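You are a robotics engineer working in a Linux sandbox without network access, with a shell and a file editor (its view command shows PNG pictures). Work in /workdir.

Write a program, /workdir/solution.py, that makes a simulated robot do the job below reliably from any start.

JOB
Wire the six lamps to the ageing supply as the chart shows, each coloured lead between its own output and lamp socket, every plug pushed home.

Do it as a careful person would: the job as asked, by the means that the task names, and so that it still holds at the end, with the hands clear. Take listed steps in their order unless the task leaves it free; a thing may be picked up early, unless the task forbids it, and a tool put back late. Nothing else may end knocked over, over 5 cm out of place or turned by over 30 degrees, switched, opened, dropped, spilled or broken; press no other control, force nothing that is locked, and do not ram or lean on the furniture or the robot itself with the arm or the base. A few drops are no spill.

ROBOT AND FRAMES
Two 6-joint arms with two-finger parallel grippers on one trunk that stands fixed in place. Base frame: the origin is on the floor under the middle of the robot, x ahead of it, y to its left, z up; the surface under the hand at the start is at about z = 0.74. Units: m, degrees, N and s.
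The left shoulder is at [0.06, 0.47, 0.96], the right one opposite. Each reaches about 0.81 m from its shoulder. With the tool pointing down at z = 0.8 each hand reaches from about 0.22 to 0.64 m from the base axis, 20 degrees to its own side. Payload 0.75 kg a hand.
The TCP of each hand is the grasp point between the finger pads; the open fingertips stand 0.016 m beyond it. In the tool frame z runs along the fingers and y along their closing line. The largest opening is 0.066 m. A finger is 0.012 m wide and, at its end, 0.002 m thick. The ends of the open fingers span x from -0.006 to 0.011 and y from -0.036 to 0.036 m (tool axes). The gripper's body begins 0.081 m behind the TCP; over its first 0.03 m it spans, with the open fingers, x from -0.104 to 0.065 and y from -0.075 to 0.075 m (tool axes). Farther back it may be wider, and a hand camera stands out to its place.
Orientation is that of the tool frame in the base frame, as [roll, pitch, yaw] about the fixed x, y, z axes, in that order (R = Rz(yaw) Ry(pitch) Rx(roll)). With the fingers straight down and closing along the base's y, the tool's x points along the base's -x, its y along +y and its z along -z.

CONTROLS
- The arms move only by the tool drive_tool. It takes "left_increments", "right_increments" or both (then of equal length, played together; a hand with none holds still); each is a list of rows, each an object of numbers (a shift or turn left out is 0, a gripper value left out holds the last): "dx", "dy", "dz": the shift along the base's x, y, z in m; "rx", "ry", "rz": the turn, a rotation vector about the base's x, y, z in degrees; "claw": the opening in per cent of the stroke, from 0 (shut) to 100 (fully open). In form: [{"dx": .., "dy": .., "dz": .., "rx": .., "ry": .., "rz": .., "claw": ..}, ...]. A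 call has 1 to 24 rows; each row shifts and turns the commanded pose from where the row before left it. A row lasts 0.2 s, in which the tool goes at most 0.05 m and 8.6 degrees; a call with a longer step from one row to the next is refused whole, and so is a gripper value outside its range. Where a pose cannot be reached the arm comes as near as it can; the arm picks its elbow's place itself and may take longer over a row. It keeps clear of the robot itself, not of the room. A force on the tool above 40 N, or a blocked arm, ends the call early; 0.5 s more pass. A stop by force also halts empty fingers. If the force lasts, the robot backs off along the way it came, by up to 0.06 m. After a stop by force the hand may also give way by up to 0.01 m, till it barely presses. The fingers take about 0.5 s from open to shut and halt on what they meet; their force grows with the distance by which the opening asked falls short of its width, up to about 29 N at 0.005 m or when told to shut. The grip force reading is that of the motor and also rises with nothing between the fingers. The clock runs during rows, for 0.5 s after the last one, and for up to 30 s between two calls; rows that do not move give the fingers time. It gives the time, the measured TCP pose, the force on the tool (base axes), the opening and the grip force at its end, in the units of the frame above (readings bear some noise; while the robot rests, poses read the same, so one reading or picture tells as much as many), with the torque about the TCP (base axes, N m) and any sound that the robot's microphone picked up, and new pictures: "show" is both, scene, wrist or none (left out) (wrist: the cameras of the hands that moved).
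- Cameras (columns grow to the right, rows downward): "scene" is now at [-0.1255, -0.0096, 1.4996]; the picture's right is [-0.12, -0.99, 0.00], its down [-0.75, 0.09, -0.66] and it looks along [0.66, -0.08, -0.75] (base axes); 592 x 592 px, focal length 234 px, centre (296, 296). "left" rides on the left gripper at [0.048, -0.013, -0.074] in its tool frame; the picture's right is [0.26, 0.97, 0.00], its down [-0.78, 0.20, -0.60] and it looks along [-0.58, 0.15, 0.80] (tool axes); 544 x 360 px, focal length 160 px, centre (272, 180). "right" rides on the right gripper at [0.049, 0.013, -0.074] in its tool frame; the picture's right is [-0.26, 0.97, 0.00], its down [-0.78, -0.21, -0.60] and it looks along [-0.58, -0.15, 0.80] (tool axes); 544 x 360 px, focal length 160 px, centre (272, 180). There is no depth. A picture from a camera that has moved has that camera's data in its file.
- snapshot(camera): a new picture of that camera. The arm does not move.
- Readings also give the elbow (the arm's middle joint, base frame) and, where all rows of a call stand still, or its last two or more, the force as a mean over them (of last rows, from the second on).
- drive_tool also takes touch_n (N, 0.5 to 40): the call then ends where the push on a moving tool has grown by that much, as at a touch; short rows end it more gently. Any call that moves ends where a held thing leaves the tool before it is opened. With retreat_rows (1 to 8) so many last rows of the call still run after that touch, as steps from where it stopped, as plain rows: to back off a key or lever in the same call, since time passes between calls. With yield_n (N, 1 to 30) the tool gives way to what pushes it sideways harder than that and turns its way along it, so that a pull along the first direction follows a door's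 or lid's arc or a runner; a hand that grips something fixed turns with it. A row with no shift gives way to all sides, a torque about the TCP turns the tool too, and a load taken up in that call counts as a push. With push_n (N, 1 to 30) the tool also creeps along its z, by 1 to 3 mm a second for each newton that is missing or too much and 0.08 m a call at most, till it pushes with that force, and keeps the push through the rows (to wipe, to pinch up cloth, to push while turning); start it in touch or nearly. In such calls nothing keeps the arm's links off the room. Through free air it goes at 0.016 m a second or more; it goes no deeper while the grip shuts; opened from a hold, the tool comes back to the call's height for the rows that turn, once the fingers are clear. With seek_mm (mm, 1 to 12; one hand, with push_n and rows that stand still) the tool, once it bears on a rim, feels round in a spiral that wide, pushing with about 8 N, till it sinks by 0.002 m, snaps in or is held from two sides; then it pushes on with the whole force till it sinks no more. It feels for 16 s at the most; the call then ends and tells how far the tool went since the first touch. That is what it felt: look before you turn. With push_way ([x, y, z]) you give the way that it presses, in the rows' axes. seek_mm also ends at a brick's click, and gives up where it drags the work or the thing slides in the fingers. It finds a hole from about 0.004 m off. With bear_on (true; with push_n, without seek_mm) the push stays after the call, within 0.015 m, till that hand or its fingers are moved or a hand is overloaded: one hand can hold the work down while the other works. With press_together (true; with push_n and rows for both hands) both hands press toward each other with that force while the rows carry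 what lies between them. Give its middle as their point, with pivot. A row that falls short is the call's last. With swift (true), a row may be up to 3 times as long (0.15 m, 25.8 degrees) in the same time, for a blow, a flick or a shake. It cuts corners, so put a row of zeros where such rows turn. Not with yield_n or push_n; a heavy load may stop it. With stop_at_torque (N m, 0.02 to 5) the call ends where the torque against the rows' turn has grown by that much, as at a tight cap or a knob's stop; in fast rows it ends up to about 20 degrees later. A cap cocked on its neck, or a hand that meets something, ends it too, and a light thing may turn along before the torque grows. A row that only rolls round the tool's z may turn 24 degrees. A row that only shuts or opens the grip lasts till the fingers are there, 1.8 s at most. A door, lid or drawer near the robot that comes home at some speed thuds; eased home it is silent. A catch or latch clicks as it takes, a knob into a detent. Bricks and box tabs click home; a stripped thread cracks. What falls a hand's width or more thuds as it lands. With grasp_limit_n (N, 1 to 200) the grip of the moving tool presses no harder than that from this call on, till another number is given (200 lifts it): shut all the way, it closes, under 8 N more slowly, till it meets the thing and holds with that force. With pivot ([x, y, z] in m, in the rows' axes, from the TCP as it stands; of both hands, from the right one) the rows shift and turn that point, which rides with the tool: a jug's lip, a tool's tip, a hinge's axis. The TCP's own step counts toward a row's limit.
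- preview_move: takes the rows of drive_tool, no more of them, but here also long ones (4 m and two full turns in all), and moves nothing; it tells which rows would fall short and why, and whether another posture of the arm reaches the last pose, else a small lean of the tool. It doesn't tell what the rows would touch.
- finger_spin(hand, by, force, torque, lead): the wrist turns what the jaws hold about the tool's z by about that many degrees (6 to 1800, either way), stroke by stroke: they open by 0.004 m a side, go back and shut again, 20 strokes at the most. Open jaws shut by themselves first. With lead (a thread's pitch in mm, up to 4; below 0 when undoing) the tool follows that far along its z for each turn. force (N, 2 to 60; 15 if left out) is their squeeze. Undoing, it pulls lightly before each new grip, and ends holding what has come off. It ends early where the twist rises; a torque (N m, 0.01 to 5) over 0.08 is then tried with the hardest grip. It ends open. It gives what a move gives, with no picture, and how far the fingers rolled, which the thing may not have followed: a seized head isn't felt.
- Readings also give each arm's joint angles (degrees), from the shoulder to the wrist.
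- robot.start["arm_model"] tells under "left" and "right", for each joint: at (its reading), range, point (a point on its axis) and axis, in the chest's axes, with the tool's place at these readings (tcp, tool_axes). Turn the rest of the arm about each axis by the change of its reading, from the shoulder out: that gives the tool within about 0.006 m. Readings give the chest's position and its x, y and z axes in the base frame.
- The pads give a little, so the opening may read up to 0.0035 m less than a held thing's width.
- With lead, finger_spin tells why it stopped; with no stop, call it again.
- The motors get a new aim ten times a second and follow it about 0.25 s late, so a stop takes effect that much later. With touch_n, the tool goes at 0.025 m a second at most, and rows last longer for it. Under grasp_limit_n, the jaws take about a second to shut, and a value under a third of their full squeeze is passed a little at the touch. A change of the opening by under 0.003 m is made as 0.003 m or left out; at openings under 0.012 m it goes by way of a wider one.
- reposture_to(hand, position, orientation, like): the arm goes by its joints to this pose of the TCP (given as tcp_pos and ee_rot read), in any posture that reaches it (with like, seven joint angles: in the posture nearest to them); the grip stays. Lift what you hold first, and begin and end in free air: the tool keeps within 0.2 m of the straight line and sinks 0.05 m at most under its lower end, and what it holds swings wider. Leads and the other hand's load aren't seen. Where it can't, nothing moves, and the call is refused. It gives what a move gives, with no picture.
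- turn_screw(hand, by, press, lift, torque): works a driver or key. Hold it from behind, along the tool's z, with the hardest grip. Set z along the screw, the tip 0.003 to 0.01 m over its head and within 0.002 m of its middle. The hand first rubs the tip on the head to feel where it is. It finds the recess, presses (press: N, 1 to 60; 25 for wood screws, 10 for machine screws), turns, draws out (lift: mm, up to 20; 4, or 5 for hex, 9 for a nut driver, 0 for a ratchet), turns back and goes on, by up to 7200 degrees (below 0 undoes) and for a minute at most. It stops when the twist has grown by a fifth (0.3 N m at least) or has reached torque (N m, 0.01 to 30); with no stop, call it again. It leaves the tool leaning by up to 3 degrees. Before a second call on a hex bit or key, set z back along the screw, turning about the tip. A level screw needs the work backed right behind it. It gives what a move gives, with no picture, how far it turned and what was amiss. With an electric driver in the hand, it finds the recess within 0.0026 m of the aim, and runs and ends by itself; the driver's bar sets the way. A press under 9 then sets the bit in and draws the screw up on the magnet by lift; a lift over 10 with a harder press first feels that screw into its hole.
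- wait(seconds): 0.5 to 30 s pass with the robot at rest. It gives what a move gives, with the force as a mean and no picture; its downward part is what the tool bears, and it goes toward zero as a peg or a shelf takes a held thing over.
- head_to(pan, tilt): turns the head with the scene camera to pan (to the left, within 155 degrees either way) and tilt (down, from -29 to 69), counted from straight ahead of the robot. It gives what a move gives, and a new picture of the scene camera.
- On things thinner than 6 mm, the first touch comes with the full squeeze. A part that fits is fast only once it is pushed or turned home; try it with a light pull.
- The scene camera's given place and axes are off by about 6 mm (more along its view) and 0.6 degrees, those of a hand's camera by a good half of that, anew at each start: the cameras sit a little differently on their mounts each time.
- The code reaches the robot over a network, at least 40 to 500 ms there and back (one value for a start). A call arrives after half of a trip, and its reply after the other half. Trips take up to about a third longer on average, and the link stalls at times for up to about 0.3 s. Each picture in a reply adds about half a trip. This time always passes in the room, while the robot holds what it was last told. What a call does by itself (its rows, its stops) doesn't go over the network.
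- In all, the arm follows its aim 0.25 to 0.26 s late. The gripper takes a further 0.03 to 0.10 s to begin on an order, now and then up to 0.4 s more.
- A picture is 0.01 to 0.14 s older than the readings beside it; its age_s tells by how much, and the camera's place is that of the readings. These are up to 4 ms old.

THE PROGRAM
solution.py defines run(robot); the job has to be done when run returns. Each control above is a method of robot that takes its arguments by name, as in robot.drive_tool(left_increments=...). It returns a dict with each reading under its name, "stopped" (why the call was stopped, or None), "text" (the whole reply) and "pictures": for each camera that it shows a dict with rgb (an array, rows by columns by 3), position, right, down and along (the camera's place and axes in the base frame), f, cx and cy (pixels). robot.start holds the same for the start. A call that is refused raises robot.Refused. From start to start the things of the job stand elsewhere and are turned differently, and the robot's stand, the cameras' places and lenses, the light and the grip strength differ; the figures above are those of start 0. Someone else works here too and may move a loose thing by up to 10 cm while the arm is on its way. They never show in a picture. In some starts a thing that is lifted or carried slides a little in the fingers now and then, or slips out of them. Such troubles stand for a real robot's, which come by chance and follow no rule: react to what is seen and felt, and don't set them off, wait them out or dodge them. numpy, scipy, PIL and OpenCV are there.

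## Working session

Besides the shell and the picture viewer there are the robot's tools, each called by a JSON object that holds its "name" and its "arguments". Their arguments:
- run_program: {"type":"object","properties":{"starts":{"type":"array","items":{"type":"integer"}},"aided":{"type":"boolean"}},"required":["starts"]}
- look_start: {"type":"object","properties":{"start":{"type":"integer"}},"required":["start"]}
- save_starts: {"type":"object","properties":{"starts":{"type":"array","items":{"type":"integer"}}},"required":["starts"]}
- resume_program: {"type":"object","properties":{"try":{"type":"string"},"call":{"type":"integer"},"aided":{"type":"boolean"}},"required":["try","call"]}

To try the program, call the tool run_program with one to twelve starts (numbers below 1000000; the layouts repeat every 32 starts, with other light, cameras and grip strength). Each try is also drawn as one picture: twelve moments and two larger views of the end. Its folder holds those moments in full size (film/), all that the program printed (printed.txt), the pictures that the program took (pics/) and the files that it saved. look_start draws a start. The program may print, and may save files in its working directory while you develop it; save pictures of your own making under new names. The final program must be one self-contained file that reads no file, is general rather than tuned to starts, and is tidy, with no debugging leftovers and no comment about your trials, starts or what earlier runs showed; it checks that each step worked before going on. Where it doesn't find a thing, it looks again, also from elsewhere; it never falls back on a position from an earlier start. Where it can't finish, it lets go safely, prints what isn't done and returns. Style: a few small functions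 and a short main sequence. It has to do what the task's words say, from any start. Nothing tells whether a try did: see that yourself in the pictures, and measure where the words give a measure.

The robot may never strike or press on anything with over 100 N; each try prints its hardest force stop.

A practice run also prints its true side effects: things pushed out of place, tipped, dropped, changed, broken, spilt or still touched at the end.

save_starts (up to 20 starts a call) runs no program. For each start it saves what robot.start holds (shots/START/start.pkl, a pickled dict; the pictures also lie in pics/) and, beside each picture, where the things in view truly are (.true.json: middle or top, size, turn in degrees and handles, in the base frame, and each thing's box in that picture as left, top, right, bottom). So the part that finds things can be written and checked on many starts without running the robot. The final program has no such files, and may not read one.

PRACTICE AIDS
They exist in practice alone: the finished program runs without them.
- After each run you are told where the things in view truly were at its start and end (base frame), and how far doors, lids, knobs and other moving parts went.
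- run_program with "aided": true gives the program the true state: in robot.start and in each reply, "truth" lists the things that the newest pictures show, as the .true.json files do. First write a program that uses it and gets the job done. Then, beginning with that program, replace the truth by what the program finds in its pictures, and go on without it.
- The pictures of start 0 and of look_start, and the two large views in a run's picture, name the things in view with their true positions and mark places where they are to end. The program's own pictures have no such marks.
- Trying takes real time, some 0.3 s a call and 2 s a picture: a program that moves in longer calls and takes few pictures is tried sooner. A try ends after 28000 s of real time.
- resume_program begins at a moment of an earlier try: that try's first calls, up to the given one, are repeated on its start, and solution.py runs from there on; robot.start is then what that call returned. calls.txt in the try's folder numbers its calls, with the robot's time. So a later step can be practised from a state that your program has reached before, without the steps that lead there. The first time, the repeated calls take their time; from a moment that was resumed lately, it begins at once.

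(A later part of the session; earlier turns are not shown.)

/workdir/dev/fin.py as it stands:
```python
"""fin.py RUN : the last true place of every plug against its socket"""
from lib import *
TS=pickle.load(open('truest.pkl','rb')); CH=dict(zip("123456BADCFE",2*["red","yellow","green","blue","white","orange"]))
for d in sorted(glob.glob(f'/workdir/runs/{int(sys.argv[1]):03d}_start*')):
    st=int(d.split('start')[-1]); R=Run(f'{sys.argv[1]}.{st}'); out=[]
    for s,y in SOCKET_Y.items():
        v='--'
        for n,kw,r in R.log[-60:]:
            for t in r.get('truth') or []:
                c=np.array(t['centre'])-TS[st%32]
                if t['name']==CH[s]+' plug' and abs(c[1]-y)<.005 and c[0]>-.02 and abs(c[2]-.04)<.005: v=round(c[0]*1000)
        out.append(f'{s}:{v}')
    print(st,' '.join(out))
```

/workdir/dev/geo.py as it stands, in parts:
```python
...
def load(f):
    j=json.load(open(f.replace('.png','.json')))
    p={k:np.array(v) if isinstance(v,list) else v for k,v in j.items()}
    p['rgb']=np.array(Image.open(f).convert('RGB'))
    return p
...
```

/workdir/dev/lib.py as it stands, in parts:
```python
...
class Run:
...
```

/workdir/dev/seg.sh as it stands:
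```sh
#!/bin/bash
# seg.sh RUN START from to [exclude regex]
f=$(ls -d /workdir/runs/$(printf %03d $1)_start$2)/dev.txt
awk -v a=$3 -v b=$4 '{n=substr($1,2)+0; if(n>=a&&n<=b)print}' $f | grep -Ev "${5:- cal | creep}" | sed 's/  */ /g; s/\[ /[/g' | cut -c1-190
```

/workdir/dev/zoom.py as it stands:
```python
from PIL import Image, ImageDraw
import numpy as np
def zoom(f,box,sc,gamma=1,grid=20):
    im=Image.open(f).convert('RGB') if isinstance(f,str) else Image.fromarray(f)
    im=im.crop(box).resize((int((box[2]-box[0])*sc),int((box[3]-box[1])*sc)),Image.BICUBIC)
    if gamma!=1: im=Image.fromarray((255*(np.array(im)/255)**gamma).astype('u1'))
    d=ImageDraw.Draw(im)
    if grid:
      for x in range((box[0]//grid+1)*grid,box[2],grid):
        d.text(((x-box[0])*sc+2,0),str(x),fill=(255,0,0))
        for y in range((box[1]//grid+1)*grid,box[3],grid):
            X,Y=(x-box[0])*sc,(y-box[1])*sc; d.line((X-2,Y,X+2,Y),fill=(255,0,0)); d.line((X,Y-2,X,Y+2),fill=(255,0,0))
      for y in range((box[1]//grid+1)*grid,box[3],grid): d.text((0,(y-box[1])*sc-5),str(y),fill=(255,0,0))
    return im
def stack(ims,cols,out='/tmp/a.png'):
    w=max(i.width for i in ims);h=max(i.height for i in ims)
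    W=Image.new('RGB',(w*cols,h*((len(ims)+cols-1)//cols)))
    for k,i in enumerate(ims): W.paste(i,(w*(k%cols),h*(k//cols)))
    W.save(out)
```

{"name": "run_program", "arguments": {"starts": [50,51,53,55,56,57,58,62,71,77,75,68], "aided": true}}

```text
start 50: the program ran to its end; ended at 800 s after 691 calls; force stops 0; side effects: none; picture: runs/024_start50/film.png
truly, at the start (base frame, m): red lead middle [0.254, -0.007, 0.742]; red plug middle [0.279, 0.13, 0.746], turned -109.0 degrees; red plug middle [0.326, 0.112, 0.746], turned -22.0 degrees; yellow lead middle [0.45, 0.343, 0.743]; yellow plug middle [0.381, 0.463, 0.746], turned -105.0 degrees; yellow plug middle [0.428, 0.48, 0.746], turned -79.0 degrees; green lead middle [0.319, -0.167, 0.743]; green plug middle [0.268, -0.296, 0.746], turned -121.0 degrees; green plug middle [0.317, -0.306, 0.746], turned -79.0 degrees; blue lead middle [0.336, 0.335, 0.743]; blue plug middle [0.286, 0.464, 0.746], turned -37.0 degrees; blue plug middle [0.335, 0.473, 0.746], turned -122.0 degrees; white lead middle [0.393, -0.231, 0.743]; white plug middle [0.376, -0.368, 0.746], turned -107.0 degrees; white plug middle [0.426, -0.366, 0.746], turned -65.0 degrees; orange lead middle [0.511, -0.021, 0.743]
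truly, at the end (base frame, m): red lead middle [0.408, 0.251, 0.755]; red plug middle [0.53, 0.369, 0.78], turned 90.0 degrees; red plug middle [0.531, 0.175, 0.78], turned -58.0 degrees; yellow lead middle [0.438, 0.293, 0.768]; yellow plug middle [0.531, 0.125, 0.78], turned -99.0 degrees; yellow plug middle [0.53, 0.464, 0.78], turned 96.0 degrees; green lead middle [0.416, -0.031, 0.763]; green plug middle [0.531, -0.176, 0.78], turned 133.0 degrees; green plug middle [0.531, 0.075, 0.779], turned -173.0 degrees; blue lead middle [0.472, 0.141, 0.772]; blue plug middle [0.531, 0.276, 0.78], turned -139.0 degrees; blue plug middle [0.531, 0.025, 0.78], turned 92.0 degrees; white lead middle [0.437, -0.194, 0.769]; white plug middle [0.531, -0.025, 0.78], turned 28.0 degrees; white plug middle [0.531, -0.364, 0.78], turned 87.0 degrees; orange lead middle [0.41, -0.145, 0.76]
All six leads are wired as the chart shows: {'red': '1B', 'green': '3D', 'blue': '4C', 'orange': '6E', 'yellow': '2A', 'white': '5F'}

start 51: the program ran to its end; ended at 1262 s after 1021 calls; force stops 0; side effects: none; picture: runs/024_start51/film.png
truly, at the start (base frame, m): red lead middle [0.309, 0.055, 0.743]; red plug middle [0.282, 0.192, 0.746], turned 118.0 degrees; red plug middle [0.323, 0.19, 0.746], turned -78.0 degrees; yellow lead middle [0.415, 0.176, 0.743]; yellow plug middle [0.324, 0.28, 0.746], turned -98.0 degrees; yellow plug middle [0.367, 0.306, 0.746], turned 114.0 degrees; green lead middle [0.232, -0.384, 0.743]; green plug middle [0.249, -0.521, 0.746], turned -91.0 degrees; green plug middle [0.296, -0.506, 0.746], turned -54.0 degrees; blue lead middle [0.402, 0.285, 0.744]; blue plug middle [0.306, 0.373, 0.746], turned -153.0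 degrees; blue plug middle [0.337, 0.416, 0.746], turned -161.0 degrees; white lead middle [0.315, -0.208, 0.743]; white plug middle [0.341, -0.345, 0.746], turned -89.0 degrees; white plug middle [0.387, -0.327, 0.746], turned -47.0 degrees; orange lead middle [0.382, 0.084, 0.743]
truly, at the end (base frame, m): red lead middle [0.438, 0.122, 0.76]; red plug middle [0.481, 0.27, 0.78], turned 74.0 degrees; yellow lead middle [0.406, 0.181, 0.763]; yellow plug middle [0.481, 0.364, 0.78], turned 90.0 degrees; green lead middle [0.407, -0.121, 0.766]; green plug middle [0.481, -0.276, 0.78], turned -136.0 degrees; green plug middle [0.481, -0.025, 0.78], turned 93.0 degrees; blue lead middle [0.422, 0.05, 0.767]; blue plug middle [0.481, -0.075, 0.78], turned -127.0 degrees; white lead middle [0.451, -0.284, 0.768]; white plug middle [0.48, -0.125, 0.781], turned -90.0 degrees; white plug middle [0.481, -0.464, 0.78], turned -93.0 degrees; orange lead middle [0.394, -0.247, 0.763]; orange plug middle [0.48, -0.175, 0.779], turned -176.0 degrees; orange plug middle [0.481, -0.37, 0.78], turned 91.0 degrees; sample lamp middle [0.545, -0.464, 0.848], turned -170.0 degrees
All six leads are wired as the chart shows: {'orange': '6E', 'red': '1B', 'green': '3D', 'blue': '4C', 'white': '5F', 'yellow': '2A'}

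start 53: the program ran to its end; ended at 912 s after 576 calls; force stops 0; side effects: none; picture: runs/024_start53/film.png
truly, at the start (base frame, m): red lead middle [0.279, -0.058, 0.743]; red plug middle [0.26, 0.079, 0.746], turned -116.0 degrees; red plug middle [0.31, 0.077, 0.746], turned -65.0 degrees; yellow lead middle [0.432, 0.264, 0.743]; yellow plug middle [0.357, 0.377, 0.746], turned 106.0 degrees; yellow plug middle [0.401, 0.4, 0.746], turned 128.0 degrees; green lead middle [0.251, -0.262, 0.743]; green plug middle [0.253, -0.4, 0.746], turned -98.0 degrees; green plug middle [0.302, -0.39, 0.746], turned -57.0 degrees; blue lead middle [0.358, 0.185, 0.743]; blue plug middle [0.268, 0.29, 0.746], turned -22.0 degrees; blue plug middle [0.311, 0.315, 0.746], turned -98.0 degrees; white lead middle [0.423, -0.298, 0.743]; white plug middle [0.379, -0.43, 0.746], turned -118.0 degrees; white plug middle [0.428, -0.437, 0.746], turned -76.0 degrees; orange lead middle [0.4, 0.014, 0.743]
truly, at the end (base frame, m): red lead middle [0.431, 0.153, 0.758]; red plug middle [0.481, 0.075, 0.78], turned -43.0 degrees; red plug middle [0.481, 0.27, 0.78], turned -83.0 degrees; yellow lead middle [0.391, 0.194, 0.769]; yellow plug middle [0.481, 0.025, 0.78], turned 106.0 degrees; yellow plug middle [0.481, 0.364, 0.78], turned -78.0 degrees; green lead middle [0.442, -0.115, 0.759]; green plug middle [0.481, -0.025, 0.78], turned 138.0 degrees; green plug middle [0.481, -0.276, 0.78], turned -40.0 degrees; blue lead middle [0.439, 0.03, 0.757]; blue plug middle [0.481, -0.075, 0.78], turned -91.0 degrees; blue plug middle [0.481, 0.176, 0.78], turned 59.0 degrees; white lead middle [0.393, -0.291, 0.774]; white plug middle [0.481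, -0.125, 0.78], turned -50.0 degrees; white plug middle [0.481, -0.464, 0.78], turned -91.0 degrees; orange lead middle [0.389, -0.243, 0.778]
All six leads are wired as the chart shows: {'orange': '6E', 'red': '1B', 'green': '3D', 'blue': '4C', 'yellow': '2A', 'white': '5F'}

start 55: the program ran to its end; ended at 1796 s after 1208 calls; force stops 0; side effects: none; picture: runs/024_start55/film.png
truly, at the start (base frame, m): red lead middle [0.422, -0.091, 0.745]; red plug middle [0.367, 0.038, 0.746], turned -82.0 degrees; red plug middle [0.425, 0.048, 0.746], turned -107.0 degrees; yellow lead middle [0.439, 0.202, 0.755]; yellow plug middle [0.391, 0.318, 0.747], turned -150.0 degrees; yellow plug middle [0.457, 0.345, 0.746], turned 174.0 degrees; green lead middle [0.258, -0.219, 0.743]; green plug middle [0.227, -0.354, 0.746], turned -112.0 degrees; green plug middle [0.277, -0.356, 0.746], turned -71.0 degrees; blue lead middle [0.311, 0.414, 0.743]; blue plug middle [0.325, 0.552, 0.746], turned -64.0 degrees; blue plug middle [0.373, 0.538, 0.746], turned -149.0 degrees; white lead middle [0.412, -0.173, 0.743]; white plug middle [0.407, -0.312, 0.746], turned -56.0 degrees; white plug middle [0.456, -0.303, 0.746], turned -137.0 degrees; orange lead middle [0.454, 0.128, 0.751]
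truly, at the end (base frame, m): red lead middle [0.356, 0.274, 0.755]; red plug middle [0.481, 0.37, 0.78], turned 88.0 degrees; red plug middle [0.481, 0.175, 0.78], turned -65.0 degrees; yellow lead middle [0.398, 0.289, 0.773]; yellow plug middle [0.481, 0.125, 0.78], turned 12.0 degrees; yellow plug middle [0.48, 0.464, 0.78], turned 91.0 degrees; green lead middle [0.434, -0.043, 0.764]; green plug middle [0.48, -0.175, 0.78], turned -99.0 degrees; green plug middle [0.481, 0.075, 0.78], turned -90.0 degrees; blue lead middle [0.384, 0.147, 0.779]; blue plug middle [0.48, 0.026, 0.78], turned 64.0 degrees; blue plug middle [0.481, 0.276, 0.78], turned 91.0 degrees; white lead middle [0.391, -0.184, 0.759]; white plug middle [0.481, -0.025, 0.78], turned 151.0 degrees; white plug middle [0.481, -0.363, 0.78], turned -91.0 degrees; orange lead middle [0.434, -0.161, 0.77]
All six leads are wired as the chart shows: {'red': '1B', 'orange': '6E', 'green': '3D', 'blue': '4C', 'yellow': '2A', 'white': '5F'}

start 56: the program ran to its end; ended at 918 s after 759 calls; force stops 0; side effects: none; picture: runs/024_start56/film.png
truly, at the start (base frame, m): red lead middle [0.284, -0.029, 0.743]; red plug middle [0.245, 0.105, 0.746], turned 81.0 degrees; red plug middle [0.297, 0.108, 0.746], turned -76.0 degrees; yellow lead middle [0.308, 0.261, 0.744]; yellow plug middle [0.362, 0.383, 0.746], turned -33.0 degrees; yellow plug middle [0.409, 0.362, 0.746], turned -2.0 degrees; green lead middle [0.314, -0.258, 0.743]; green plug middle [0.253, -0.383, 0.746], turned -125.0 degrees; green plug middle [0.301, -0.396, 0.746], turned -84.0 degrees; blue lead middle [0.265, 0.163, 0.743]; blue plug middle [0.258, 0.3, 0.747], turned -95.0 degrees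; blue plug middle [0.313, 0.295, 0.746], turned 137.0 degrees; white lead middle [0.406, -0.301, 0.743]; white plug middle [0.414, -0.44, 0.746], turned -96.0 degrees; white plug middle [0.462, -0.428, 0.746], turned -55.0 degrees; orange lead middle [0.352, 0.051, 0.743]
truly, at the end (base frame, m): red lead middle [0.392, 0.195, 0.758]; red plug middle [0.48, 0.125, 0.779], turned 11.0 degrees; red plug middle [0.481, 0.32, 0.78], turned 89.0 degrees; yellow lead middle [0.387, 0.229, 0.761]; yellow plug middle [0.48, 0.413, 0.78], turned 90.0 degrees; yellow plug middle [0.481, 0.075, 0.78], turned -7.0 degrees; green lead middle [0.428, -0.068, 0.763]; green plug middle [0.481, 0.025, 0.78], turned -86.0 degrees; green plug middle [0.481, -0.226, 0.78], turned -68.0 degrees; blue lead middle [0.397, 0.1, 0.763]; blue plug middle [0.481, -0.025, 0.78], turned -90.0 degrees; blue plug middle [0.481, 0.226, 0.78], turned -19.0 degrees; white lead middle [0.399, -0.234, 0.762]; white plug middle [0.481, -0.075, 0.78], turned -82.0 degrees; white plug middle [0.481, -0.414, 0.78], turned 98.0 degrees; orange lead middle [0.428, -0.206, 0.754]
All six leads are wired as the chart shows: {'orange': '6E', 'red': '1B', 'green': '3D', 'blue': '4C', 'yellow': '2A', 'white': '5F'}

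start 57: the program ran to its end; ended at 1877 s after 1619 calls; force stops 0; side effects: none; picture: runs/024_start57/film.png
truly, at the start (base frame, m): red lead middle [0.314, 0.046, 0.743]; red plug middle [0.3, 0.184, 0.746], turned 13.0 degrees; red plug middle [0.35, 0.18, 0.746], turned -5.0 degrees; yellow lead middle [0.461, 0.196, 0.743]; yellow plug middle [0.393, 0.317, 0.746], turned -105.0 degrees; yellow plug middle [0.44, 0.333, 0.746], turned -80.0 degrees; green lead middle [0.305, -0.314, 0.743]; green plug middle [0.352, -0.445, 0.746], turned -79.0 degrees; green plug middle [0.395, -0.419, 0.746], turned -38.0 degrees; blue lead middle [0.281, 0.355, 0.743]; blue plug middle [0.28, 0.494, 0.746], turned -57.0 degrees; blue plug middle [0.329, 0.485, 0.746], turned -142.0 degrees; white lead middle [0.463, -0.189, 0.743]; white plug middle [0.438, -0.325, 0.746], turned -110.0 degrees; white plug middle [0.488, -0.325, 0.746], turned -68.0 degrees; orange lead middle [0.348, 0.142, 0.747]
truly, at the end (base frame, m): red lead middle [0.453, 0.232, 0.758]; red plug middle [0.531, 0.37, 0.78], turned 89.0 degrees; yellow lead middle [0.438, 0.285, 0.754]; yellow plug middle [0.53, 0.464, 0.779], turned 84.0 degrees; green lead middle [0.484, -0.017, 0.763]; green plug middle [0.531, -0.176, 0.78], turned 66.0 degrees; blue lead middle [0.478, 0.129, 0.754]; white lead middle [0.441, -0.195, 0.77]; white plug middle [0.531, -0.025, 0.78], turned -10.0 degrees; white plug middle [0.531, -0.364, 0.78], turned 88.0 degrees; orange lead middle [0.43, -0.171, 0.761]; orange plug middle [0.531, -0.075, 0.78], turned 93.0 degrees; orange plug middle [0.531, -0.27, 0.78], turned -93.0 degrees; sample lamp middle [0.595, 0.464, 0.848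], turned 90.0 degrees; sample lamp middle [0.595, 0.37, 0.848], turned 140.0 degrees; sample lamp middle [0.595, -0.364, 0.848], turned -170.0 degrees
All six leads are wired as the chart shows: {'orange': '6E', 'red': '1B', 'green': '3D', 'blue': '4C', 'yellow': '2A', 'white': '5F'}

start 58: the program ran to its end; ended at 735 s after 591 calls; force stops 0; side effects: none; picture: runs/024_start58/film.png
truly, at the start (base frame, m): red lead middle [0.258, 0.002, 0.743]; red plug middle [0.234, 0.138, 0.746], turned -114.0 degrees; red plug middle [0.284, 0.138, 0.746], turned -63.0 degrees; yellow lead middle [0.442, 0.283, 0.743]; yellow plug middle [0.418, 0.419, 0.746], turned -124.0 degrees; yellow plug middle [0.468, 0.419, 0.746], turned -99.0 degrees; green lead middle [0.329, -0.326, 0.743]; green plug middle [0.309, -0.431, 0.746], turned 137.0 degrees; green plug middle [0.349, -0.461, 0.746], turned -173.0 degrees; blue lead middle [0.312, 0.305, 0.743]; blue plug middle [0.332, 0.442, 0.746], turned -66.0 degrees; blue plug middle [0.379, 0.426, 0.746], turned -151.0 degrees; white lead middle [0.413, -0.243, 0.743]; white plug middle [0.355, -0.369, 0.746], turned 53.0 degrees; white plug middle [0.403, -0.381, 0.746], turned -83.0 degrees; orange lead middle [0.395, 0.003, 0.743]
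truly, at the end (base frame, m): red lead middle [0.356, 0.214, 0.756]; red plug middle [0.48, 0.32, 0.779], turned -10.0 degrees; yellow lead middle [0.388, 0.246, 0.77]; yellow plug middle [0.481, 0.075, 0.78], turned -179.0 degrees; yellow plug middle [0.481, 0.414, 0.78], turned 90.0 degrees; green lead middle [0.39, -0.104, 0.761]; green plug middle [0.481, -0.226, 0.78], turned -75.0 degrees; blue lead middle [0.415, 0.067, 0.766]; blue plug middle [0.481, 0.226, 0.78], turned -180.0 degrees; white lead middle [0.387, -0.245, 0.768]; white plug middle [0.481, -0.075, 0.78], turned -127.0 degrees; white plug middle [0.481, -0.414, 0.78], turned 90.0 degrees; orange lead middle [0.37, -0.217, 0.761]; orange plug middle [0.48, -0.125, 0.779], turned -90.0 degrees; orange plug middle [0.481, -0.32, 0.78], turned 91.0 degrees; sample lamp middle [0.545, 0.414, 0.848], turned 90.0 degrees
All six leads are wired as the chart shows: {'red': '1B', 'orange': '6E', 'green': '3D', 'blue': '4C', 'yellow': '2A', 'white': '5F'}

start 62: the program ran to its end; ended at 735 s after 614 calls; force stops 0; side effects: none; picture: runs/024_start62/film.png
truly, at the start (base frame, m): red lead middle [0.32, 0.085, 0.743]; red plug middle [0.274, 0.216, 0.746], turned -105.0 degrees; red plug middle [0.323, 0.224, 0.746], turned -54.0 degrees; yellow lead middle [0.462, 0.228, 0.743]; yellow plug middle [0.422, 0.355, 0.746], turned -77.0 degrees; yellow plug middle [0.47, 0.37, 0.746], turned -2.0 degrees; green lead middle [0.318, -0.372, 0.743]; green plug middle [0.343, -0.508, 0.746], turned -89.0 degrees; green plug middle [0.389, -0.491, 0.746], turned -47.0 degrees; blue lead middle [0.354, 0.331, 0.743]; blue plug middle [0.33, 0.468, 0.746], turned -48.0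 degrees; blue plug middle [0.38, 0.467, 0.746], turned -133.0 degrees; white lead middle [0.394, -0.206, 0.743]; white plug middle [0.375, -0.288, 0.746], turned -63.0 degrees; white plug middle [0.422, -0.305, 0.746], turned -34.0 degrees; orange lead middle [0.41, -0.074, 0.743]
truly, at the end (base frame, m): red lead middle [0.428, 0.223, 0.755]; red plug middle [0.481, 0.125, 0.78], turned -65.0 degrees; red plug middle [0.48, 0.32, 0.78], turned 86.0 degrees; yellow lead middle [0.422, 0.248, 0.764]; yellow plug middle [0.48, 0.414, 0.78], turned 93.0 degrees; yellow plug middle [0.481, 0.075, 0.78], turned 163.0 degrees; green lead middle [0.384, -0.101, 0.767]; green plug middle [0.481, 0.025, 0.78], turned -89.0 degrees; green plug middle [0.481, -0.226, 0.78], turned 35.0 degrees; blue lead middle [0.426, 0.065, 0.762]; blue plug middle [0.481, -0.025, 0.78], turned -90.0 degrees; blue plug middle [0.48, 0.226, 0.78], turned -165.0 degrees; white lead middle [0.41, -0.243, 0.772]; white plug middle [0.481, -0.075, 0.78], turned -27.0 degrees; white plug middle [0.481, -0.414, 0.78], turned 81.0 degrees; orange lead middle [0.404, -0.181, 0.764]
All six leads are wired as the chart shows: {'orange': '6E', 'red': '1B', 'green': '3D', 'blue': '4C', 'yellow': '2A', 'white': '5F'}

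start 71: the program ran to its end; ended at 853 s after 671 calls; force stops 0; side effects: none; picture: runs/024_start71/film.png
truly, at the start (base frame, m): red lead middle [0.334, -0.007, 0.743]; red plug middle [0.276, 0.106, 0.747], turned 125.0 degrees; red plug middle [0.317, 0.134, 0.746], turned 21.0 degrees; yellow lead middle [0.39, 0.269, 0.743]; yellow plug middle [0.425, 0.403, 0.746], turned -156.0 degrees; yellow plug middle [0.47, 0.383, 0.746], turned -135.0 degrees; green lead middle [0.423, -0.359, 0.743]; green plug middle [0.349, -0.476, 0.746], turned -132.0 degrees; green plug middle [0.395, -0.495, 0.746], turned -90.0 degrees; blue lead middle [0.291, 0.208, 0.743]; blue plug middle [0.286, 0.333, 0.746], turned -106.0 degrees; blue plug middle [0.335, 0.342, 0.746], turned 40.0 degrees; white lead middle [0.253, -0.252, 0.743]; white plug middle [0.272, -0.389, 0.746], turned -91.0 degrees; white plug middle [0.32, -0.373, 0.746], turned -50.0 degrees; orange lead middle [0.414, 0.148, 0.743]
truly, at the end (base frame, m): red lead middle [0.428, 0.227, 0.753]; red plug middle [0.481, 0.32, 0.78], turned 62.0 degrees; yellow lead middle [0.407, 0.233, 0.763]; yellow plug middle [0.481, 0.414, 0.78], turned 90.0 degrees; green lead middle [0.423, -0.122, 0.764]; green plug middle [0.481, 0.025, 0.78], turned -90.0 degrees; green plug middle [0.481, -0.226, 0.78], turned -11.0 degrees; blue lead middle [0.398, 0.093, 0.763]; blue plug middle [0.481, 0.226, 0.78], turned 17.0 degrees; white lead middle [0.433, -0.243, 0.765]; white plug middle [0.481, -0.075, 0.78], turned -97.0 degrees; white plug middle [0.481, -0.414, 0.78], turned -91.0 degrees; orange lead middle [0.432, -0.176, 0.754]; orange plug middle [0.481, -0.125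, 0.78], turned -121.0 degrees; orange plug middle [0.481, -0.32, 0.78], turned 97.0 degrees; sample lamp middle [0.545, 0.414, 0.848], turned 90.0 degrees
All six leads are wired as the chart shows: {'orange': '6E', 'red': '1B', 'green': '3D', 'blue': '4C', 'yellow': '2A', 'white': '5F'}

start 77: the program ran to its end; ended at 1061 s after 823 calls; force stops 1, the hardest at 40 N; side effects: none; picture: runs/024_start77/film.png
truly, at the start (base frame, m): red lead middle [0.414, -0.172, 0.743]; red plug middle [0.325, -0.066, 0.746], turned -84.0 degrees; red plug middle [0.368, -0.041, 0.746], turned -33.0 degrees; yellow lead middle [0.416, 0.101, 0.744]; yellow plug middle [0.369, 0.234, 0.746], turned 161.0 degrees; yellow plug middle [0.391, 0.23, 0.747], turned -69.0 degrees; green lead middle [0.399, -0.423, 0.743]; green plug middle [0.332, -0.545, 0.746], turned -128.0 degrees; green plug middle [0.38, -0.561, 0.746], turned -86.0 degrees; blue lead middle [0.347, 0.274, 0.743]; blue plug middle [0.39, 0.402, 0.746], turned -82.0 degrees; blue plug middle [0.436, 0.383, 0.746], turned -44.0 degrees; white lead middle [0.508, -0.247, 0.743]; white plug middle [0.48, -0.372, 0.746], turned -110.0 degrees; white plug middle [0.527, -0.388, 0.746], turned -134.0 degrees; orange lead middle [0.454, 0.069, 0.743]
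truly, at the end (base frame, m): red lead middle [0.482, 0.099, 0.755]; red plug middle [0.531, 0.22, 0.78], turned -75.0 degrees; yellow lead middle [0.436, 0.138, 0.762]; yellow plug middle [0.531, 0.314, 0.78], turned 91.0 degrees; yellow plug middle [0.531, -0.025, 0.78], turned -93.0 degrees; green lead middle [0.435, -0.199, 0.771]; green plug middle [0.531, -0.075, 0.78], turned 86.0 degrees; green plug middle [0.53, -0.326, 0.78], turned 82.0 degrees; blue lead middle [0.429, 0.0, 0.762]; blue plug middle [0.531, -0.125, 0.78], turned 18.0 degrees; white lead middle [0.435, -0.35, 0.764]; white plug middle [0.531, -0.514, 0.78], turned 90.0 degrees; white plug middle [0.531, -0.175, 0.78], turned -95.0 degrees; orange lead middle [0.42, -0.282, 0.755]; orange plug middle [0.531, -0.419, 0.78], turned 95.0 degrees; orange plug middle [0.53, -0.224, 0.78], turned -104.0 degrees
All six leads are wired as the chart shows: {'orange': '6E', 'red': '1B', 'green': '3D', 'blue': '4C', 'white': '5F', 'yellow': '2A'}

start 75: the program ran to its end; ended at 1058 s after 617 calls; force stops 0; side effects: none; picture: runs/024_start75/film.png
truly, at the start (base frame, m): red lead middle [0.233, -0.088, 0.743]; red plug middle [0.235, 0.051, 0.746], turned -125.0 degrees; red plug middle [0.284, 0.041, 0.746], turned -74.0 degrees; yellow lead middle [0.438, 0.195, 0.743]; yellow plug middle [0.377, 0.316, 0.746], turned 99.0 degrees; yellow plug middle [0.424, 0.333, 0.746], turned 121.0 degrees; green lead middle [0.336, -0.18, 0.744]; green plug middle [0.284, -0.309, 0.746], turned 157.0 degrees; green plug middle [0.333, -0.318, 0.747], turned -99.0 degrees; blue lead middle [0.241, 0.306, 0.743]; blue plug middle [0.264, 0.443, 0.746], turned -67.0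 degrees; blue plug middle [0.311, 0.426, 0.746], turned -152.0 degrees; white lead middle [0.379, -0.246, 0.743]; white plug middle [0.412, -0.38, 0.746], turned 147.0 degrees; white plug middle [0.458, -0.36, 0.746], turned 62.0 degrees; orange lead middle [0.372, 0.1, 0.743]
truly, at the end (base frame, m): red lead middle [0.367, 0.203, 0.758]; red plug middle [0.48, 0.32, 0.78], turned 98.0 degrees; yellow lead middle [0.404, 0.241, 0.769]; yellow plug middle [0.48, 0.413, 0.78], turned 92.0 degrees; green lead middle [0.426, -0.069, 0.761]; green plug middle [0.48, -0.226, 0.779], turned -173.0 degrees; blue lead middle [0.422, 0.067, 0.766]; blue plug middle [0.481, -0.025, 0.78], turned -100.0 degrees; white lead middle [0.402, -0.236, 0.76]; white plug middle [0.481, -0.075, 0.78], turned -22.0 degrees; white plug middle [0.481, -0.414, 0.78], turned 92.0 degrees; orange lead middle [0.427, -0.216, 0.754]; orange plug middle [0.481, -0.125, 0.78], turned -91.0 degrees; orange plug middle [0.48, -0.32, 0.779], turned -152.0 degrees; sample lamp middle [0.545, 0.414, 0.848], turned 90.0 degrees; sample lamp middle [0.545, -0.414, 0.848], turned -170.0 degrees
All six leads are wired as the chart shows: {'orange': '6E', 'red': '1B', 'green': '3D', 'blue': '4C', 'yellow': '2A', 'white': '5F'}

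start 68: the program ran to its end; ended at 846 s after 611 calls; force stops 0; side effects: none; picture: runs/024_start68/film.png
truly, at the start (base frame, m): red lead middle [0.326, 0.095, 0.743]; red plug middle [0.296, 0.229, 0.746], turned -81.0 degrees; red plug middle [0.346, 0.235, 0.746], turned -22.0 degrees; yellow lead middle [0.453, 0.364, 0.743]; yellow plug middle [0.441, 0.475, 0.746], turned -120.0 degrees; yellow plug middle [0.487, 0.495, 0.746], turned -100.0 degrees; green lead middle [0.416, -0.208, 0.743]; green plug middle [0.423, -0.31, 0.746], turned -56.0 degrees; green plug middle [0.468, -0.331, 0.746], turned 157.0 degrees; blue lead middle [0.352, 0.358, 0.743]; blue plug middle [0.303, 0.487, 0.746], turned -21.0 degrees; blue plug middle [0.352, 0.496, 0.746], turned -131.0 degrees; white lead middle [0.446, -0.002, 0.743]; white plug middle [0.385, -0.127, 0.747], turned 75.0 degrees; white plug middle [0.434, -0.14, 0.746], turned -107.0 degrees; orange lead middle [0.393, 0.183, 0.743]
truly, at the end (base frame, m): red lead middle [0.438, 0.319, 0.761]; red plug middle [0.53, 0.469, 0.78], turned 86.0 degrees; red plug middle [0.53, 0.275, 0.78], turned -127.0 degrees; yellow lead middle [0.449, 0.393, 0.771]; yellow plug middle [0.531, 0.225, 0.78], turned -97.0 degrees; yellow plug middle [0.531, 0.564, 0.78], turned -55.0 degrees; green lead middle [0.445, 0.058, 0.758]; green plug middle [0.531, 0.175, 0.78], turned 53.0 degrees; green plug middle [0.531, -0.076, 0.78], turned -17.0 degrees; blue lead middle [0.466, 0.253, 0.765]; blue plug middle [0.531, 0.125, 0.78], turned -21.0 degrees; blue plug middle [0.531, 0.376, 0.78], turned 94.0 degrees; white lead middle [0.469, -0.106, 0.758]; white plug middle [0.531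, -0.264, 0.78], turned -31.0 degrees; white plug middle [0.53, 0.075, 0.78], turned -91.0 degrees; orange lead middle [0.446, -0.064, 0.759]
All six leads are wired as the chart shows: {'red': '1B', 'orange': '6E', 'green': '3D', 'blue': '4C', 'white': '5F', 'yellow': '2A'}
```

```bash
cd /workdir; python3 dev/sumr.py 24 | sed -E 's/seat[0-9]+[0-9A-F]\([-0-9.]+,-?0\.[0-4][0-9]*\) //g' | cut -c1-1300; cd dev; python3 fin.py 24
```

```text
start50 692 calls: | rB | gD | r1 | g3 | bC | b4 | oE tug273 ; | o6 tug347 ; | yA aside@407 lay420 ; | y2 | wF aside@508 lay521 ; | w5 seat610D(-3.4,0.96) reseat@610 F18 seat6403(-5.3,0.96) reseat@640 seat6603(-1.8,0.97) reseat@660 F18 STOP676
start51 1022 calls: | gD | wF aside@65 lay78 ; tug92 ; lay129 ; | oE | o6 hi POP229 seat2536(-1.7,0.96) reseat@253 F18 outE@281 seat2856(-1.6,0.93) reseat@285 F18 seat3056(-1.7,0.96) reseat@305 F18 seat3246(-1.8,0.96) | oE hi w17 T342:no_spot_for ; hi | rB | r1 | g3 | bC | b4 hi T553:something_fingers'_way ; tug563 ; miss617 STOP617 | w5 hi miss682 STOP682 F18 miss708 F18 miss735 F18 miss760 lay761 ; tug774 ; out5@801 ; tug808 T832:fingers_missed_cable | yA aside@836 lay849 ; | y2 | w5 seat976F(-2.0,0.97) reseat@976 F18
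start53 577 calls: | gD | oE | rB | o6 | r1 | g3 | bC | b4 | yA aside@351 lay364 ; | y2 | wF aside@451 lay464 ; | w5
start55 1209 calls: | gD | rB T68:a_cable_lies_over ; | r1 | oE lay164 ; | o6 | g3 STOP290 | bC | b4 | yA T378:a_cable_lies_over ; T386:no_lies ; tug395 ; T420:no_lies ; hi T439:something_fingers'_way ; tug448 POP468 outD@476 seat4814(-2.3,0.94) reseat@481 T488:something_fingers'_way seat496C(-2.7,0.96) reseat@496 F18 | gD | yA outA@569 ; hi T581:something_fingers'_way | wF aside@585 lay598 ; seat643F(-2.9,0.94) reseat@643 F18 | w5 | yA tug712 POP729 POP730 outF@737 outE@743 seat7524(-2.3,0.96) reseat@752 STOP769 | oE | wF | yA hi lay875 ; T886:a_cable_lies_over ; lay903 ; | y2 out2@956 ; tug963 ; T995:no_lies ; tug1005 T1008:cable_not ; T1021:no_lies ; tug1031 POP1048 seat10615(-1.9,0.88) reseat@1061 STOP1076 outC@1093 | bC | y2 hi
start56 760 calls: | bC hi | oE | o6 hi | rB hi | r1 | gD | g3 | b4 | yA T353:a_cable_lies_over ; | y2 T400:no_lies ; tug409 T426:stopped_row_4_(left_ha STOP426 ; tug435 T438:cable_not ; tug447 T450:cable_not ; out2@460 ; tug467 | wF aside@488 lay501 ; F18 seat548F(-2.0,0.88) reseat@548 F18 | w5 | y2 seat6651(-3.3,0.95) reseat@665 F18 reseat@686 F18 seat7051(-1.6,0.94) seat7311(-1.9,0.96) reseat@731 F18
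start57 1620 calls: | rB | oE lay80 ; | gD | bC | o6 | r1 | g3 | b4 | yA T370:a_cable_lies_over ; | y2 w14 POP427 F18 miss449 seat4742(-3.6,0.94) reseat@474 F18 seat4942(-3.8,0.96) reseat@494 F18 seat5132(-3.8,0.94) pull2@513 POP522 outB@547 | rB tug556 ; tug582 T606:fingers_missed_cable ; tug615 T629:something_fingers'_way ; tug638 ; outB@665 ; tug672 | y2 hi T707:has_slipped_out thud707 ; tug716 ; hi | wF aside@777 lay790 ; | w5 | rB tug882 T885:no_room_to_grip_cable ; tug894 T897:no_room_to_grip_cable ; tug906 T921:fingers_hold_11_mm ; tug930 T954:fingers_missed_cable ; tug963 T968:cable_not ; outB@978 ; tug985 T1009:fingers_missed_cable ; tug1018 POP1044 seat10642(-2.3,0.95) reseat@1064 F18 out1@1091 seat1095A(-1.6,0.95) reseat@1095 F18 ; | r1 tug1160 ; T1184:no_lies ; tug1193 ; out1@1220 ; tug1227 ; T1251:no_lies ; tug1260 ; T1287:no_lies ; tug1296 ; T1320:no_lies ; out1@1330 ; T1335:no_lies ; tug1344 POP1363 out2@1385 seat1387C(-2.9,0.94) reseat@1387 F18 seat1411B(-1.7,0.94) reseat@1411 F18 seat1433A(-1.9,0.95) reseat@1433 | y2 out2@1460 ; tug1467 ; | r1 hi F18 miss1565
start58 592 calls: | rB | r1 | oE | o6 | gD | g3 STOP262 | bC | b4 | yA aside@348 lay361 ; seat405A(-1.8,0.94) reseat@405 F18 | y2 | wF aside@466 lay479 ; | w5 F18
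start62 615 calls: | oE aside@26 lay39 ; | o6 | rB | r1 | gD | g3 | bC | b4 | yA aside@362 lay375 ; lay397 ; w17 | y2 | wF aside@486 lay499 ; | w5
start68 612 calls: | rB | r1 hi | oE lay120 ; | o6 | gD | g3 lay259 ; | bC | b4 | wF aside@384 T394:something_fingers'_way ; | w5 | yA aside@486 lay499 ; | y2
start71 672 calls: | wF | oE lay79 ; lay127 ; reseat@173 F18 | o6 | rB | r1 | gD | g3 | bC | b4 | yA aside@481 lay494 ; tug508 ; | y2 | w5
start75 618 calls: | rB | bC | oE F18 | o6 hi | r1 | gD F18 | g3 | b4 | yA aside@354 T357:a_cable_lies_over ; T364:a_cable_lies_over ; tug373 T376:cable_not ; hi lay397 ; | y2 | wF aside@483 lay496 ; | w5
start77 824 calls: | oE T41:fingers_hold_0_mm ; miss81 STOP81 seat106E(-2.1,0.94) reseat@106 F18 | o6 | rB lay180 ; | r1 | gD | g3 | bC | b4 lay399 ; hi | wF aside@445 hi lay458 ; tug472 ; w17 | w5 | yA T583:a_cable_lies_over ; T590:no_lies ; tug599 ; hi T630:something_fingers'_way ; hi lay647 ; | y2 out2@705 ; tug712 ; seat7864(-3.2,0.93) reseat@786 F18
50 1:-9 2:-9 3:-9 4:-9 5:-9 6:-- A:-10 B:-10 C:-9 D:-9 E:-- F:-9
51 1:-9 2:-9 3:-9 4:-9 5:-10 6:-10 A:-9 B:-9 C:-9 D:-9 E:-9 F:-9
53 1:-- 2:-- 3:-- 4:-- 5:-- 6:-- A:-- B:-- C:-- D:-- E:-- F:--
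55 1:-9 2:-9 3:-9 4:-10 5:-9 6:-- A:-10 B:-9 C:-9 D:-10 E:-- F:-9
56 1:-10 2:-9 3:-9 4:-9 5:-9 6:-- A:-10 B:-9 C:-9 D:-9 E:-- F:-9
57 1:-10 2:-9 3:-9 4:-9 5:-9 6:-9 A:-10 B:-9 C:-9 D:-9 E:-9 F:-9
58 1:-9 2:-9 3:-9 4:-9 5:-9 6:-- A:-9 B:-10 C:-9 D:-9 E:-- F:-9
62 1:-9 2:-9 3:-9 4:-9 5:-9 6:-- A:-10 B:-10 C:-10 D:-9 E:-- F:-9
68 1:-10 2:-9 3:-9 4:-9 5:-10 6:-- A:-9 B:-10 C:-9 D:-9 E:-- F:-9
71 1:-9 2:-9 3:-9 4:-9 5:-9 6:-- A:-9 B:-9 C:-9 D:-9 E:-- F:-9
75 1:-9 2:-9 3:-9 4:-9 5:-9 6:-9 A:-10 B:-10 C:-9 D:-10 E:-10 F:-9
77 1:-9 2:-9 3:-9 4:-9 5:-9 6:-- A:-9 B:-9 C:-9 D:-10 E:-9 F:-9
```

```bash
cd /workdir && cat dev/t40.py | head -30; sh dev/seg.sh 24 50 600 690 'creep|cal '; sh dev/seg.sh 24 51 222 326 'creep|cal |found|cover|sight|push '
```

```text
from lib import *
import re,collections
TS=pickle.load(open('truest.pkl','rb')); CH=dict(zip("123456BADCFE",2*["red","yellow","green","blue","white","orange"]))
D=collections.defaultdict(list)
for d in sorted(glob.glob(f'/workdir/runs/{int(sys.argv[1]):03d}_start*')):
    st=int(d.split('start')[-1]); R=Run(f'{sys.argv[1]}.{st}')
    if st%32==8: continue
    for l in open(d+'/dev.txt'):
        if ' seated ' not in l: continue
        i=int(l[1:l.index(']')]); s=l.split()[2]; x=float(l.split('[')[2].split()[0]); sh=float(l.split()[-1])
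        if sh<0.5: continue
        for t in R.log[i][2].get('truth') or []:
            c=np.array(t['centre'])-TS[st%32]
            if t['name']==CH[s]+' plug' and abs(c[1]-SOCKET_Y[s])<.005 and c[0]>-.02 and abs(c[2]-.04)<.005: D[round(c[0]*1000)].append((x,st,i,s))
for k in sorted(D):
    a=np.array([v[0] for v in D[k]]); print(k,len(a),np.percentile(a,[0,10,50,90,100]).round(1), D[k] if len(a)<25 else [v for v in D[k] if v[0]<-1.3])
[600] push 12 [1. -76. 40.6 -0.3 -3.5 1.2] [-19.6 -5.6 2.5] snap
[601] pushed 12 [0.6 -75.1 40.5 -0.1 -3.5 0.7] [-12.3 -13.5 3.4] snap
[604] seated 5 [-0.2 -0. -0.1 -0.4 0. 0.2] 0.79
[606] seated F [-0. 0.3 0.1 -7.1 -0. -0.2] 0.95
[608] seated E [-0.7 -0.3 0.2 5.2 -0.3 -0.8] 0.96
[610] seated D [-3.4 0.3 0.1 -6.1 0.5 -2. ] 0.96
[610] EVENT reseat
[617] sunk [-0.71 0.87 -0.55] [2. 1.9 3.4]
[618] closed [-0.71 0.87 -0.55] 0.0118 [-0.1 -0.2 5.2]
[619] push 0 [-3.5 -225.9 40.5 0.7 -0.9 0.2] [-7.3 -5. 5.2] 
[620] push 3 [-3.4 -226.1 40.3 0.7 -0.7 0.3] [-13. -6.8 7.7] 
[621] push 6 [-3. -226.2 40.2 0.6 -0.8 0.4] [-12.3 -2.5 3.6] 
[622] push 9 [-0.7 -226.4 40.3 0.3 -1. 0.5] [-18. -6.3 4.9] 
[623] push 9 [-0.4 -226.4 40.1 0.3 -0.9 0.3] [-23.9 -9.6 9.1] 
[624] push 12 [-0.3 -226.5 40.1 0.3 -0.8 0.3] [-26.2 -7.6 8.2] 
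[625] push 15 [-0.2 -226.5 40.1 0.3 -0.8 0.4] [-30.5 -9.2 9.5] 
[626] push 18 [0.1 -226.6 40. 0.2 -0.8 0.3] [-33.7 -7.5 11.5] 
[627] pushed 18 [-0.3 -225.5 40.1 0.1 -0.9 0.1] [-15. -9.4 8.1] 
[631] seated D [-0.1 -0. -0. -0.1 0.2 -0.4] 0.97
[633] seated 6 [-1.3 -0. -0. -2. -0.3 -0.3] 0.95
[635] seated 5 [-0.4 -0.1 0. -2.1 0.1 0.1] 0.85
[638] seated 4 [-0.2 -0.1 -0.2 93.2 0.6 0. ] 0.95
[640] seated 3 [-5.3 -0.5 -0.6 10.7 -0.9 2.7] 0.96
[640] EVENT reseat
[647] sunk [-0.87 -0.75 -0.51] [1.5 -1.7 4.1]
[648] closed [-0.87 -0.75 -0.51] 0.0118 [0. -1.7 5.5]
[649] push 0 [-5.2 25. 39.9 -1. -0.3 -0.1] [-13. 13.8 6.9] 
[650] push 3 [-5.2 25.2 39.8 -0.8 -0.3 -0.5] [-14.1 10.7 5.8] 
[651] push 6 [-5. 25.8 39.7 -0.5 -0.2 -0.7] [-20.6 12.5 6.5] 
[652] push 9 [-4.3 25.9 39.6 -0.5 -0.3 -0.4] [-23.9 11.9 6.5] 
[653] push 12 [-0.5 26.2 40. -0.6 -0.8 -0.7] [-19. 4.4 5.9] 
[654] push 12 [-0.5 26.1 39.9 -0.5 -0.7 -0.7] [-27.8 13.4 7.3] 
[655] push 15 [-0.2 26.3 39.9 -0.2 -0.6 -0.9] [-33.5 14.5 10.1] 
[656] pushed 15 [-0.2 25. 39.9 -0.2 -0.7 -0.6] [-5.8 3.2 6.8] 
[660] seated 3 [-1.8 -0. -0.1 2.4 -0.5 0.8] 0.97
[660] EVENT reseat
[667] sunk [-0.93 -0.03 -0.85] [0.9 -2.1 4. ]
[668] closed [-0.93 -0.03 -0.85] 0.0118 [-0.9 2.4 6.5]
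[669] push 0 [-0.8 25.2 40.6 -0.5 -0.8 -0.3] [-10.6 11.1 7.5] 
[670] push 3 [-0.8 25.7 40.2 -0.3 -0.7 -0.2] [-14.2 9.4 7.3] 
[671] push 6 [-0.6 25.9 40.2 -0.1 -0.6 -0.3] [-17.3 8.7 9. ] 
[672] push 9 [-0.5 26.2 40.3 0.1 -0.7 -0.4] [-26.4 13.7 10. ] 
[673] push 12 [-0.4 26.4 40.3 0.1 -0.8 -0.4] [-18.7 2.2 10.4] 
[674] push 15 [-0.4 26.7 40.2 0.3 -0.8 -0.4] [-27.3 7.4 10.7] 
[675] push 18 [1. 27.2 40.9 0.3 -1.3 -0.4] [-24. -0.7 10.3] 
[676] pushed 18 [0.8 25.5 41.1 0.3 -1.3 -0.4] [2.9 -3.9 2. ] 
[679] seated 3 [-0.8 -0.2 -0.3 2. -0.4 -0.1] 0.93
[681] seated 2 [-0.5 0. -0.1 3.1 0.1 0.7] 0.87
[683] seated 1 [-0.9 0.1 -0.2 92.5 0.4 0.1] 0.96
[685] seated C [-0.1 -0.1 0. 0.3 0.6 1. ] 0.93
[687] seated B [-1.1 -0.5 0.3 9.8 0.9 2.7] 0.96
[689] seated A [-0.3 -0.1 0.1 17.2 0.8 0.3] 0.94
[225] sunk [-1.69 -1.78 -2.86] [-5.1 -1.8 11.9]
[226] closed [-1.69 -1.78 -2.86] 0.0127 [-4. -2.6 9.8]
[228] held [1.5 -0.5 -5. -1.7 -4.6 -1.2] 0.58 at [-142.8 -238.4 60. 7.4 5.4 49.2]
[230] held [2. -1. -5.8 -3. -3.6 -1.7] 0.68 at [-82.7 -124.3 54.3 -2.4 1.1 -0.2]
[234] held [2.6 -1.3 -6.3 -6.2 -4.4 -2. ] 0.74 at [-32.6 -124. 38.5 -2.9 -0.7 -0.5]
[250] pushed 12 [-0.4 -124.6 41.3 -3.4 -0.8 -0.1] [-4.8 -2.4 5.9] snap
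[253] seated 6 [-1.7 -0.1 -0.1 -8.4 -0.3 0.5] 0.96
[253] EVENT reseat
[260] sunk [0. 0.53 0.65] [0.7 1.2 4. ]
[261] closed [0. 0.53 0.65] 0.0119 [-0.4 2.3 5.1]
[269] pushed 18 [-1.4 -124.9 38.6 0.3 -1.3 0.3] [-2.9 1.6 6.3] 
[273] seated 6 [-1.5 -0.1 -0. -3.8 -0.3 -0.6] 0.94
[275] seated F [0.1 -0. -0. 23.9 -0.3 -0. ] 0.95
[277] seated E [-2. 0. -0. -3.1 -0. 0. ] 0.07
[279] seated E [-2.5 0.1 -0. 36.1 -0.1 -0.1] 0.1
[281] seated E [-3.5 0.3 -0. -43.7 0.1 -0.2] 0.12
[281] EVENT outE
[283] seated D [-0.2 -0.3 0. -0.6 0.3 -0.1] 0.96
[285] seated 6 [-1.6 0.1 -0.1 -3. -0. -0.4] 0.93
[285] EVENT reseat
[292] sunk [-0.22 0.36 -0.32] [0.7 -0.1 3.4]
[293] closed [-0.22 0.36 -0.32] 0.0119 [-1. 0.5 6.7]
[301] pushed 18 [-1.3 -124.8 39.8 -0.2 -0.7 0.5] [0. 3.3 4.4] 
[305] seated 6 [-1.7 -0.1 -0. -3.6 -0. -0.6] 0.96
[305] EVENT reseat
[312] sunk [0.48 0.27 -0.26] [0.3 1.4 3.8]
[313] closed [0.48 0.27 -0.26] 0.0119 [-0.7 0.3 4.1]
[321] pushed 18 [-1.9 -124.6 40. 1.1 -1.1 0.2] [-3.4 -0.5 7.7] 
[324] seated 6 [-1.8 0.1 0. -2.6 -0.6 -0.5] 0.96
[326] ===== orange E 3 0
[326] pick right (30, 27, 10) True [-105.2 -273.2 6.5 -0. -0. -135. ]
```

```bash
cd /workdir/dev && cat fin.py; python3 - <<'EOF'
from lib import *
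TS=pickle.load(open('truest.pkl','rb')); print(len(TS)); print({k:v for k,v in list(TS.items())[:32:4]}, TS[21])
R=Run('24.50'); print([t for t in R.log[640][2]['truth'] if 'plug' in t['name']][:2])
EOF
python3 t40.py 24 | cut -c1-900
```

```text
"""fin.py RUN : the last true place of every plug against its socket"""
from lib import *
TS=pickle.load(open('truest.pkl','rb')); CH=dict(zip("123456BADCFE",2*["red","yellow","green","blue","white","orange"]))
for d in sorted(glob.glob(f'/workdir/runs/{int(sys.argv[1]):03d}_start*')):
    st=int(d.split('start')[-1]); R=Run(f'{sys.argv[1]}.{st}'); out=[]
    for s,y in SOCKET_Y.items():
        v='--'
        for n,kw,r in R.log[-60:]:
            for t in r.get('truth') or []:
                c=np.array(t['centre'])-TS[st%32]
                if t['name']==CH[s]+' plug' and abs(c[1]-y)<.005 and c[0]>-.02 and abs(c[2]-.04)<.005: v=round(c[0]*1000)
        out.append(f'{s}:{v}')
    print(st,' '.join(out))
32
{0: array([ 0.54, -0.05,  0.74]), 4: array([0.54, 0.15, 0.74]), 8: array([0.54, 0.  , 0.74]), 12: array([0.49, 0.05, 0.74]), 16: array([ 0.49, -0.05,  0.74]), 20: array([0.49, 0.  , 0.74]), 24: array([0.49, 0.  , 0.74]), 28: array([ 0.49, -0.05,  0.74])} [0.49 0.   0.74]
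[{'name': 'red plug', 'centre': [0.53, 0.369, 0.78], 'size': [0.013, 0.013, 0.038], 'yaw': 90.0, 'tilt': 90, 'foot_top_z': [0.772, 0.788]}, {'name': 'red plug', 'centre': [0.531, 0.175, 0.78], 'size': [0.013, 0.013, 0.038], 'yaw': -58.0, 'tilt': 91, 'foot_top_z': [0.772, 0.787]}]
-14 1 [-5.3 -5.3 -5.3 -5.3 -5.3] [(-5.3, 50, 640, '3')]
-12 8 [-3.8 -3.8 -3.3 -2.3 -2.3] [(-3.4, 50, 610, 'D'), (-2.3, 55, 481, '4'), (-2.3, 55, 752, '4'), (-3.6, 57, 474, '2'), (-3.8, 57, 494, '2'), (-3.8, 57, 513, '2'), (-2.9, 57, 1387, 'C'), (-3.2, 77, 786, '4')]
-11 6 [-3.3 -3.  -2.2 -1.8 -1.6] [(-2.0, 51, 976, 'F'), (-2.7, 55, 496, 'C'), (-1.9, 55, 1061, '5'), (-3.3, 56, 665, '1'), (-2.3, 57, 1064, '2'), (-1.6, 57, 1095, 'A')]
-10 50 [-2.9 -1.7 -0.6  0.   0.5] [(-1.8, 50, 660, '3'), (-2.9, 55, 643, 'F'), (-1.4, 55, 749, '5'), (-2.0, 56, 548, 'F'), (-1.5, 56, 686, '1'), (-1.6, 56, 705, '1'), (-1.9, 56, 731, '1'), (-1.7, 57, 1411, 'B'), (-1.9, 57, 1433, 'A'), (-1.5, 57, 1617, 'A'), (-1.4, 58, 64, 'B'), (-1.5, 58, 587, 'B')]
-9 243 [-1.8 -0.7 -0.3  0.1  0.4] [(-1.8, 58, 405, 'A')]
```

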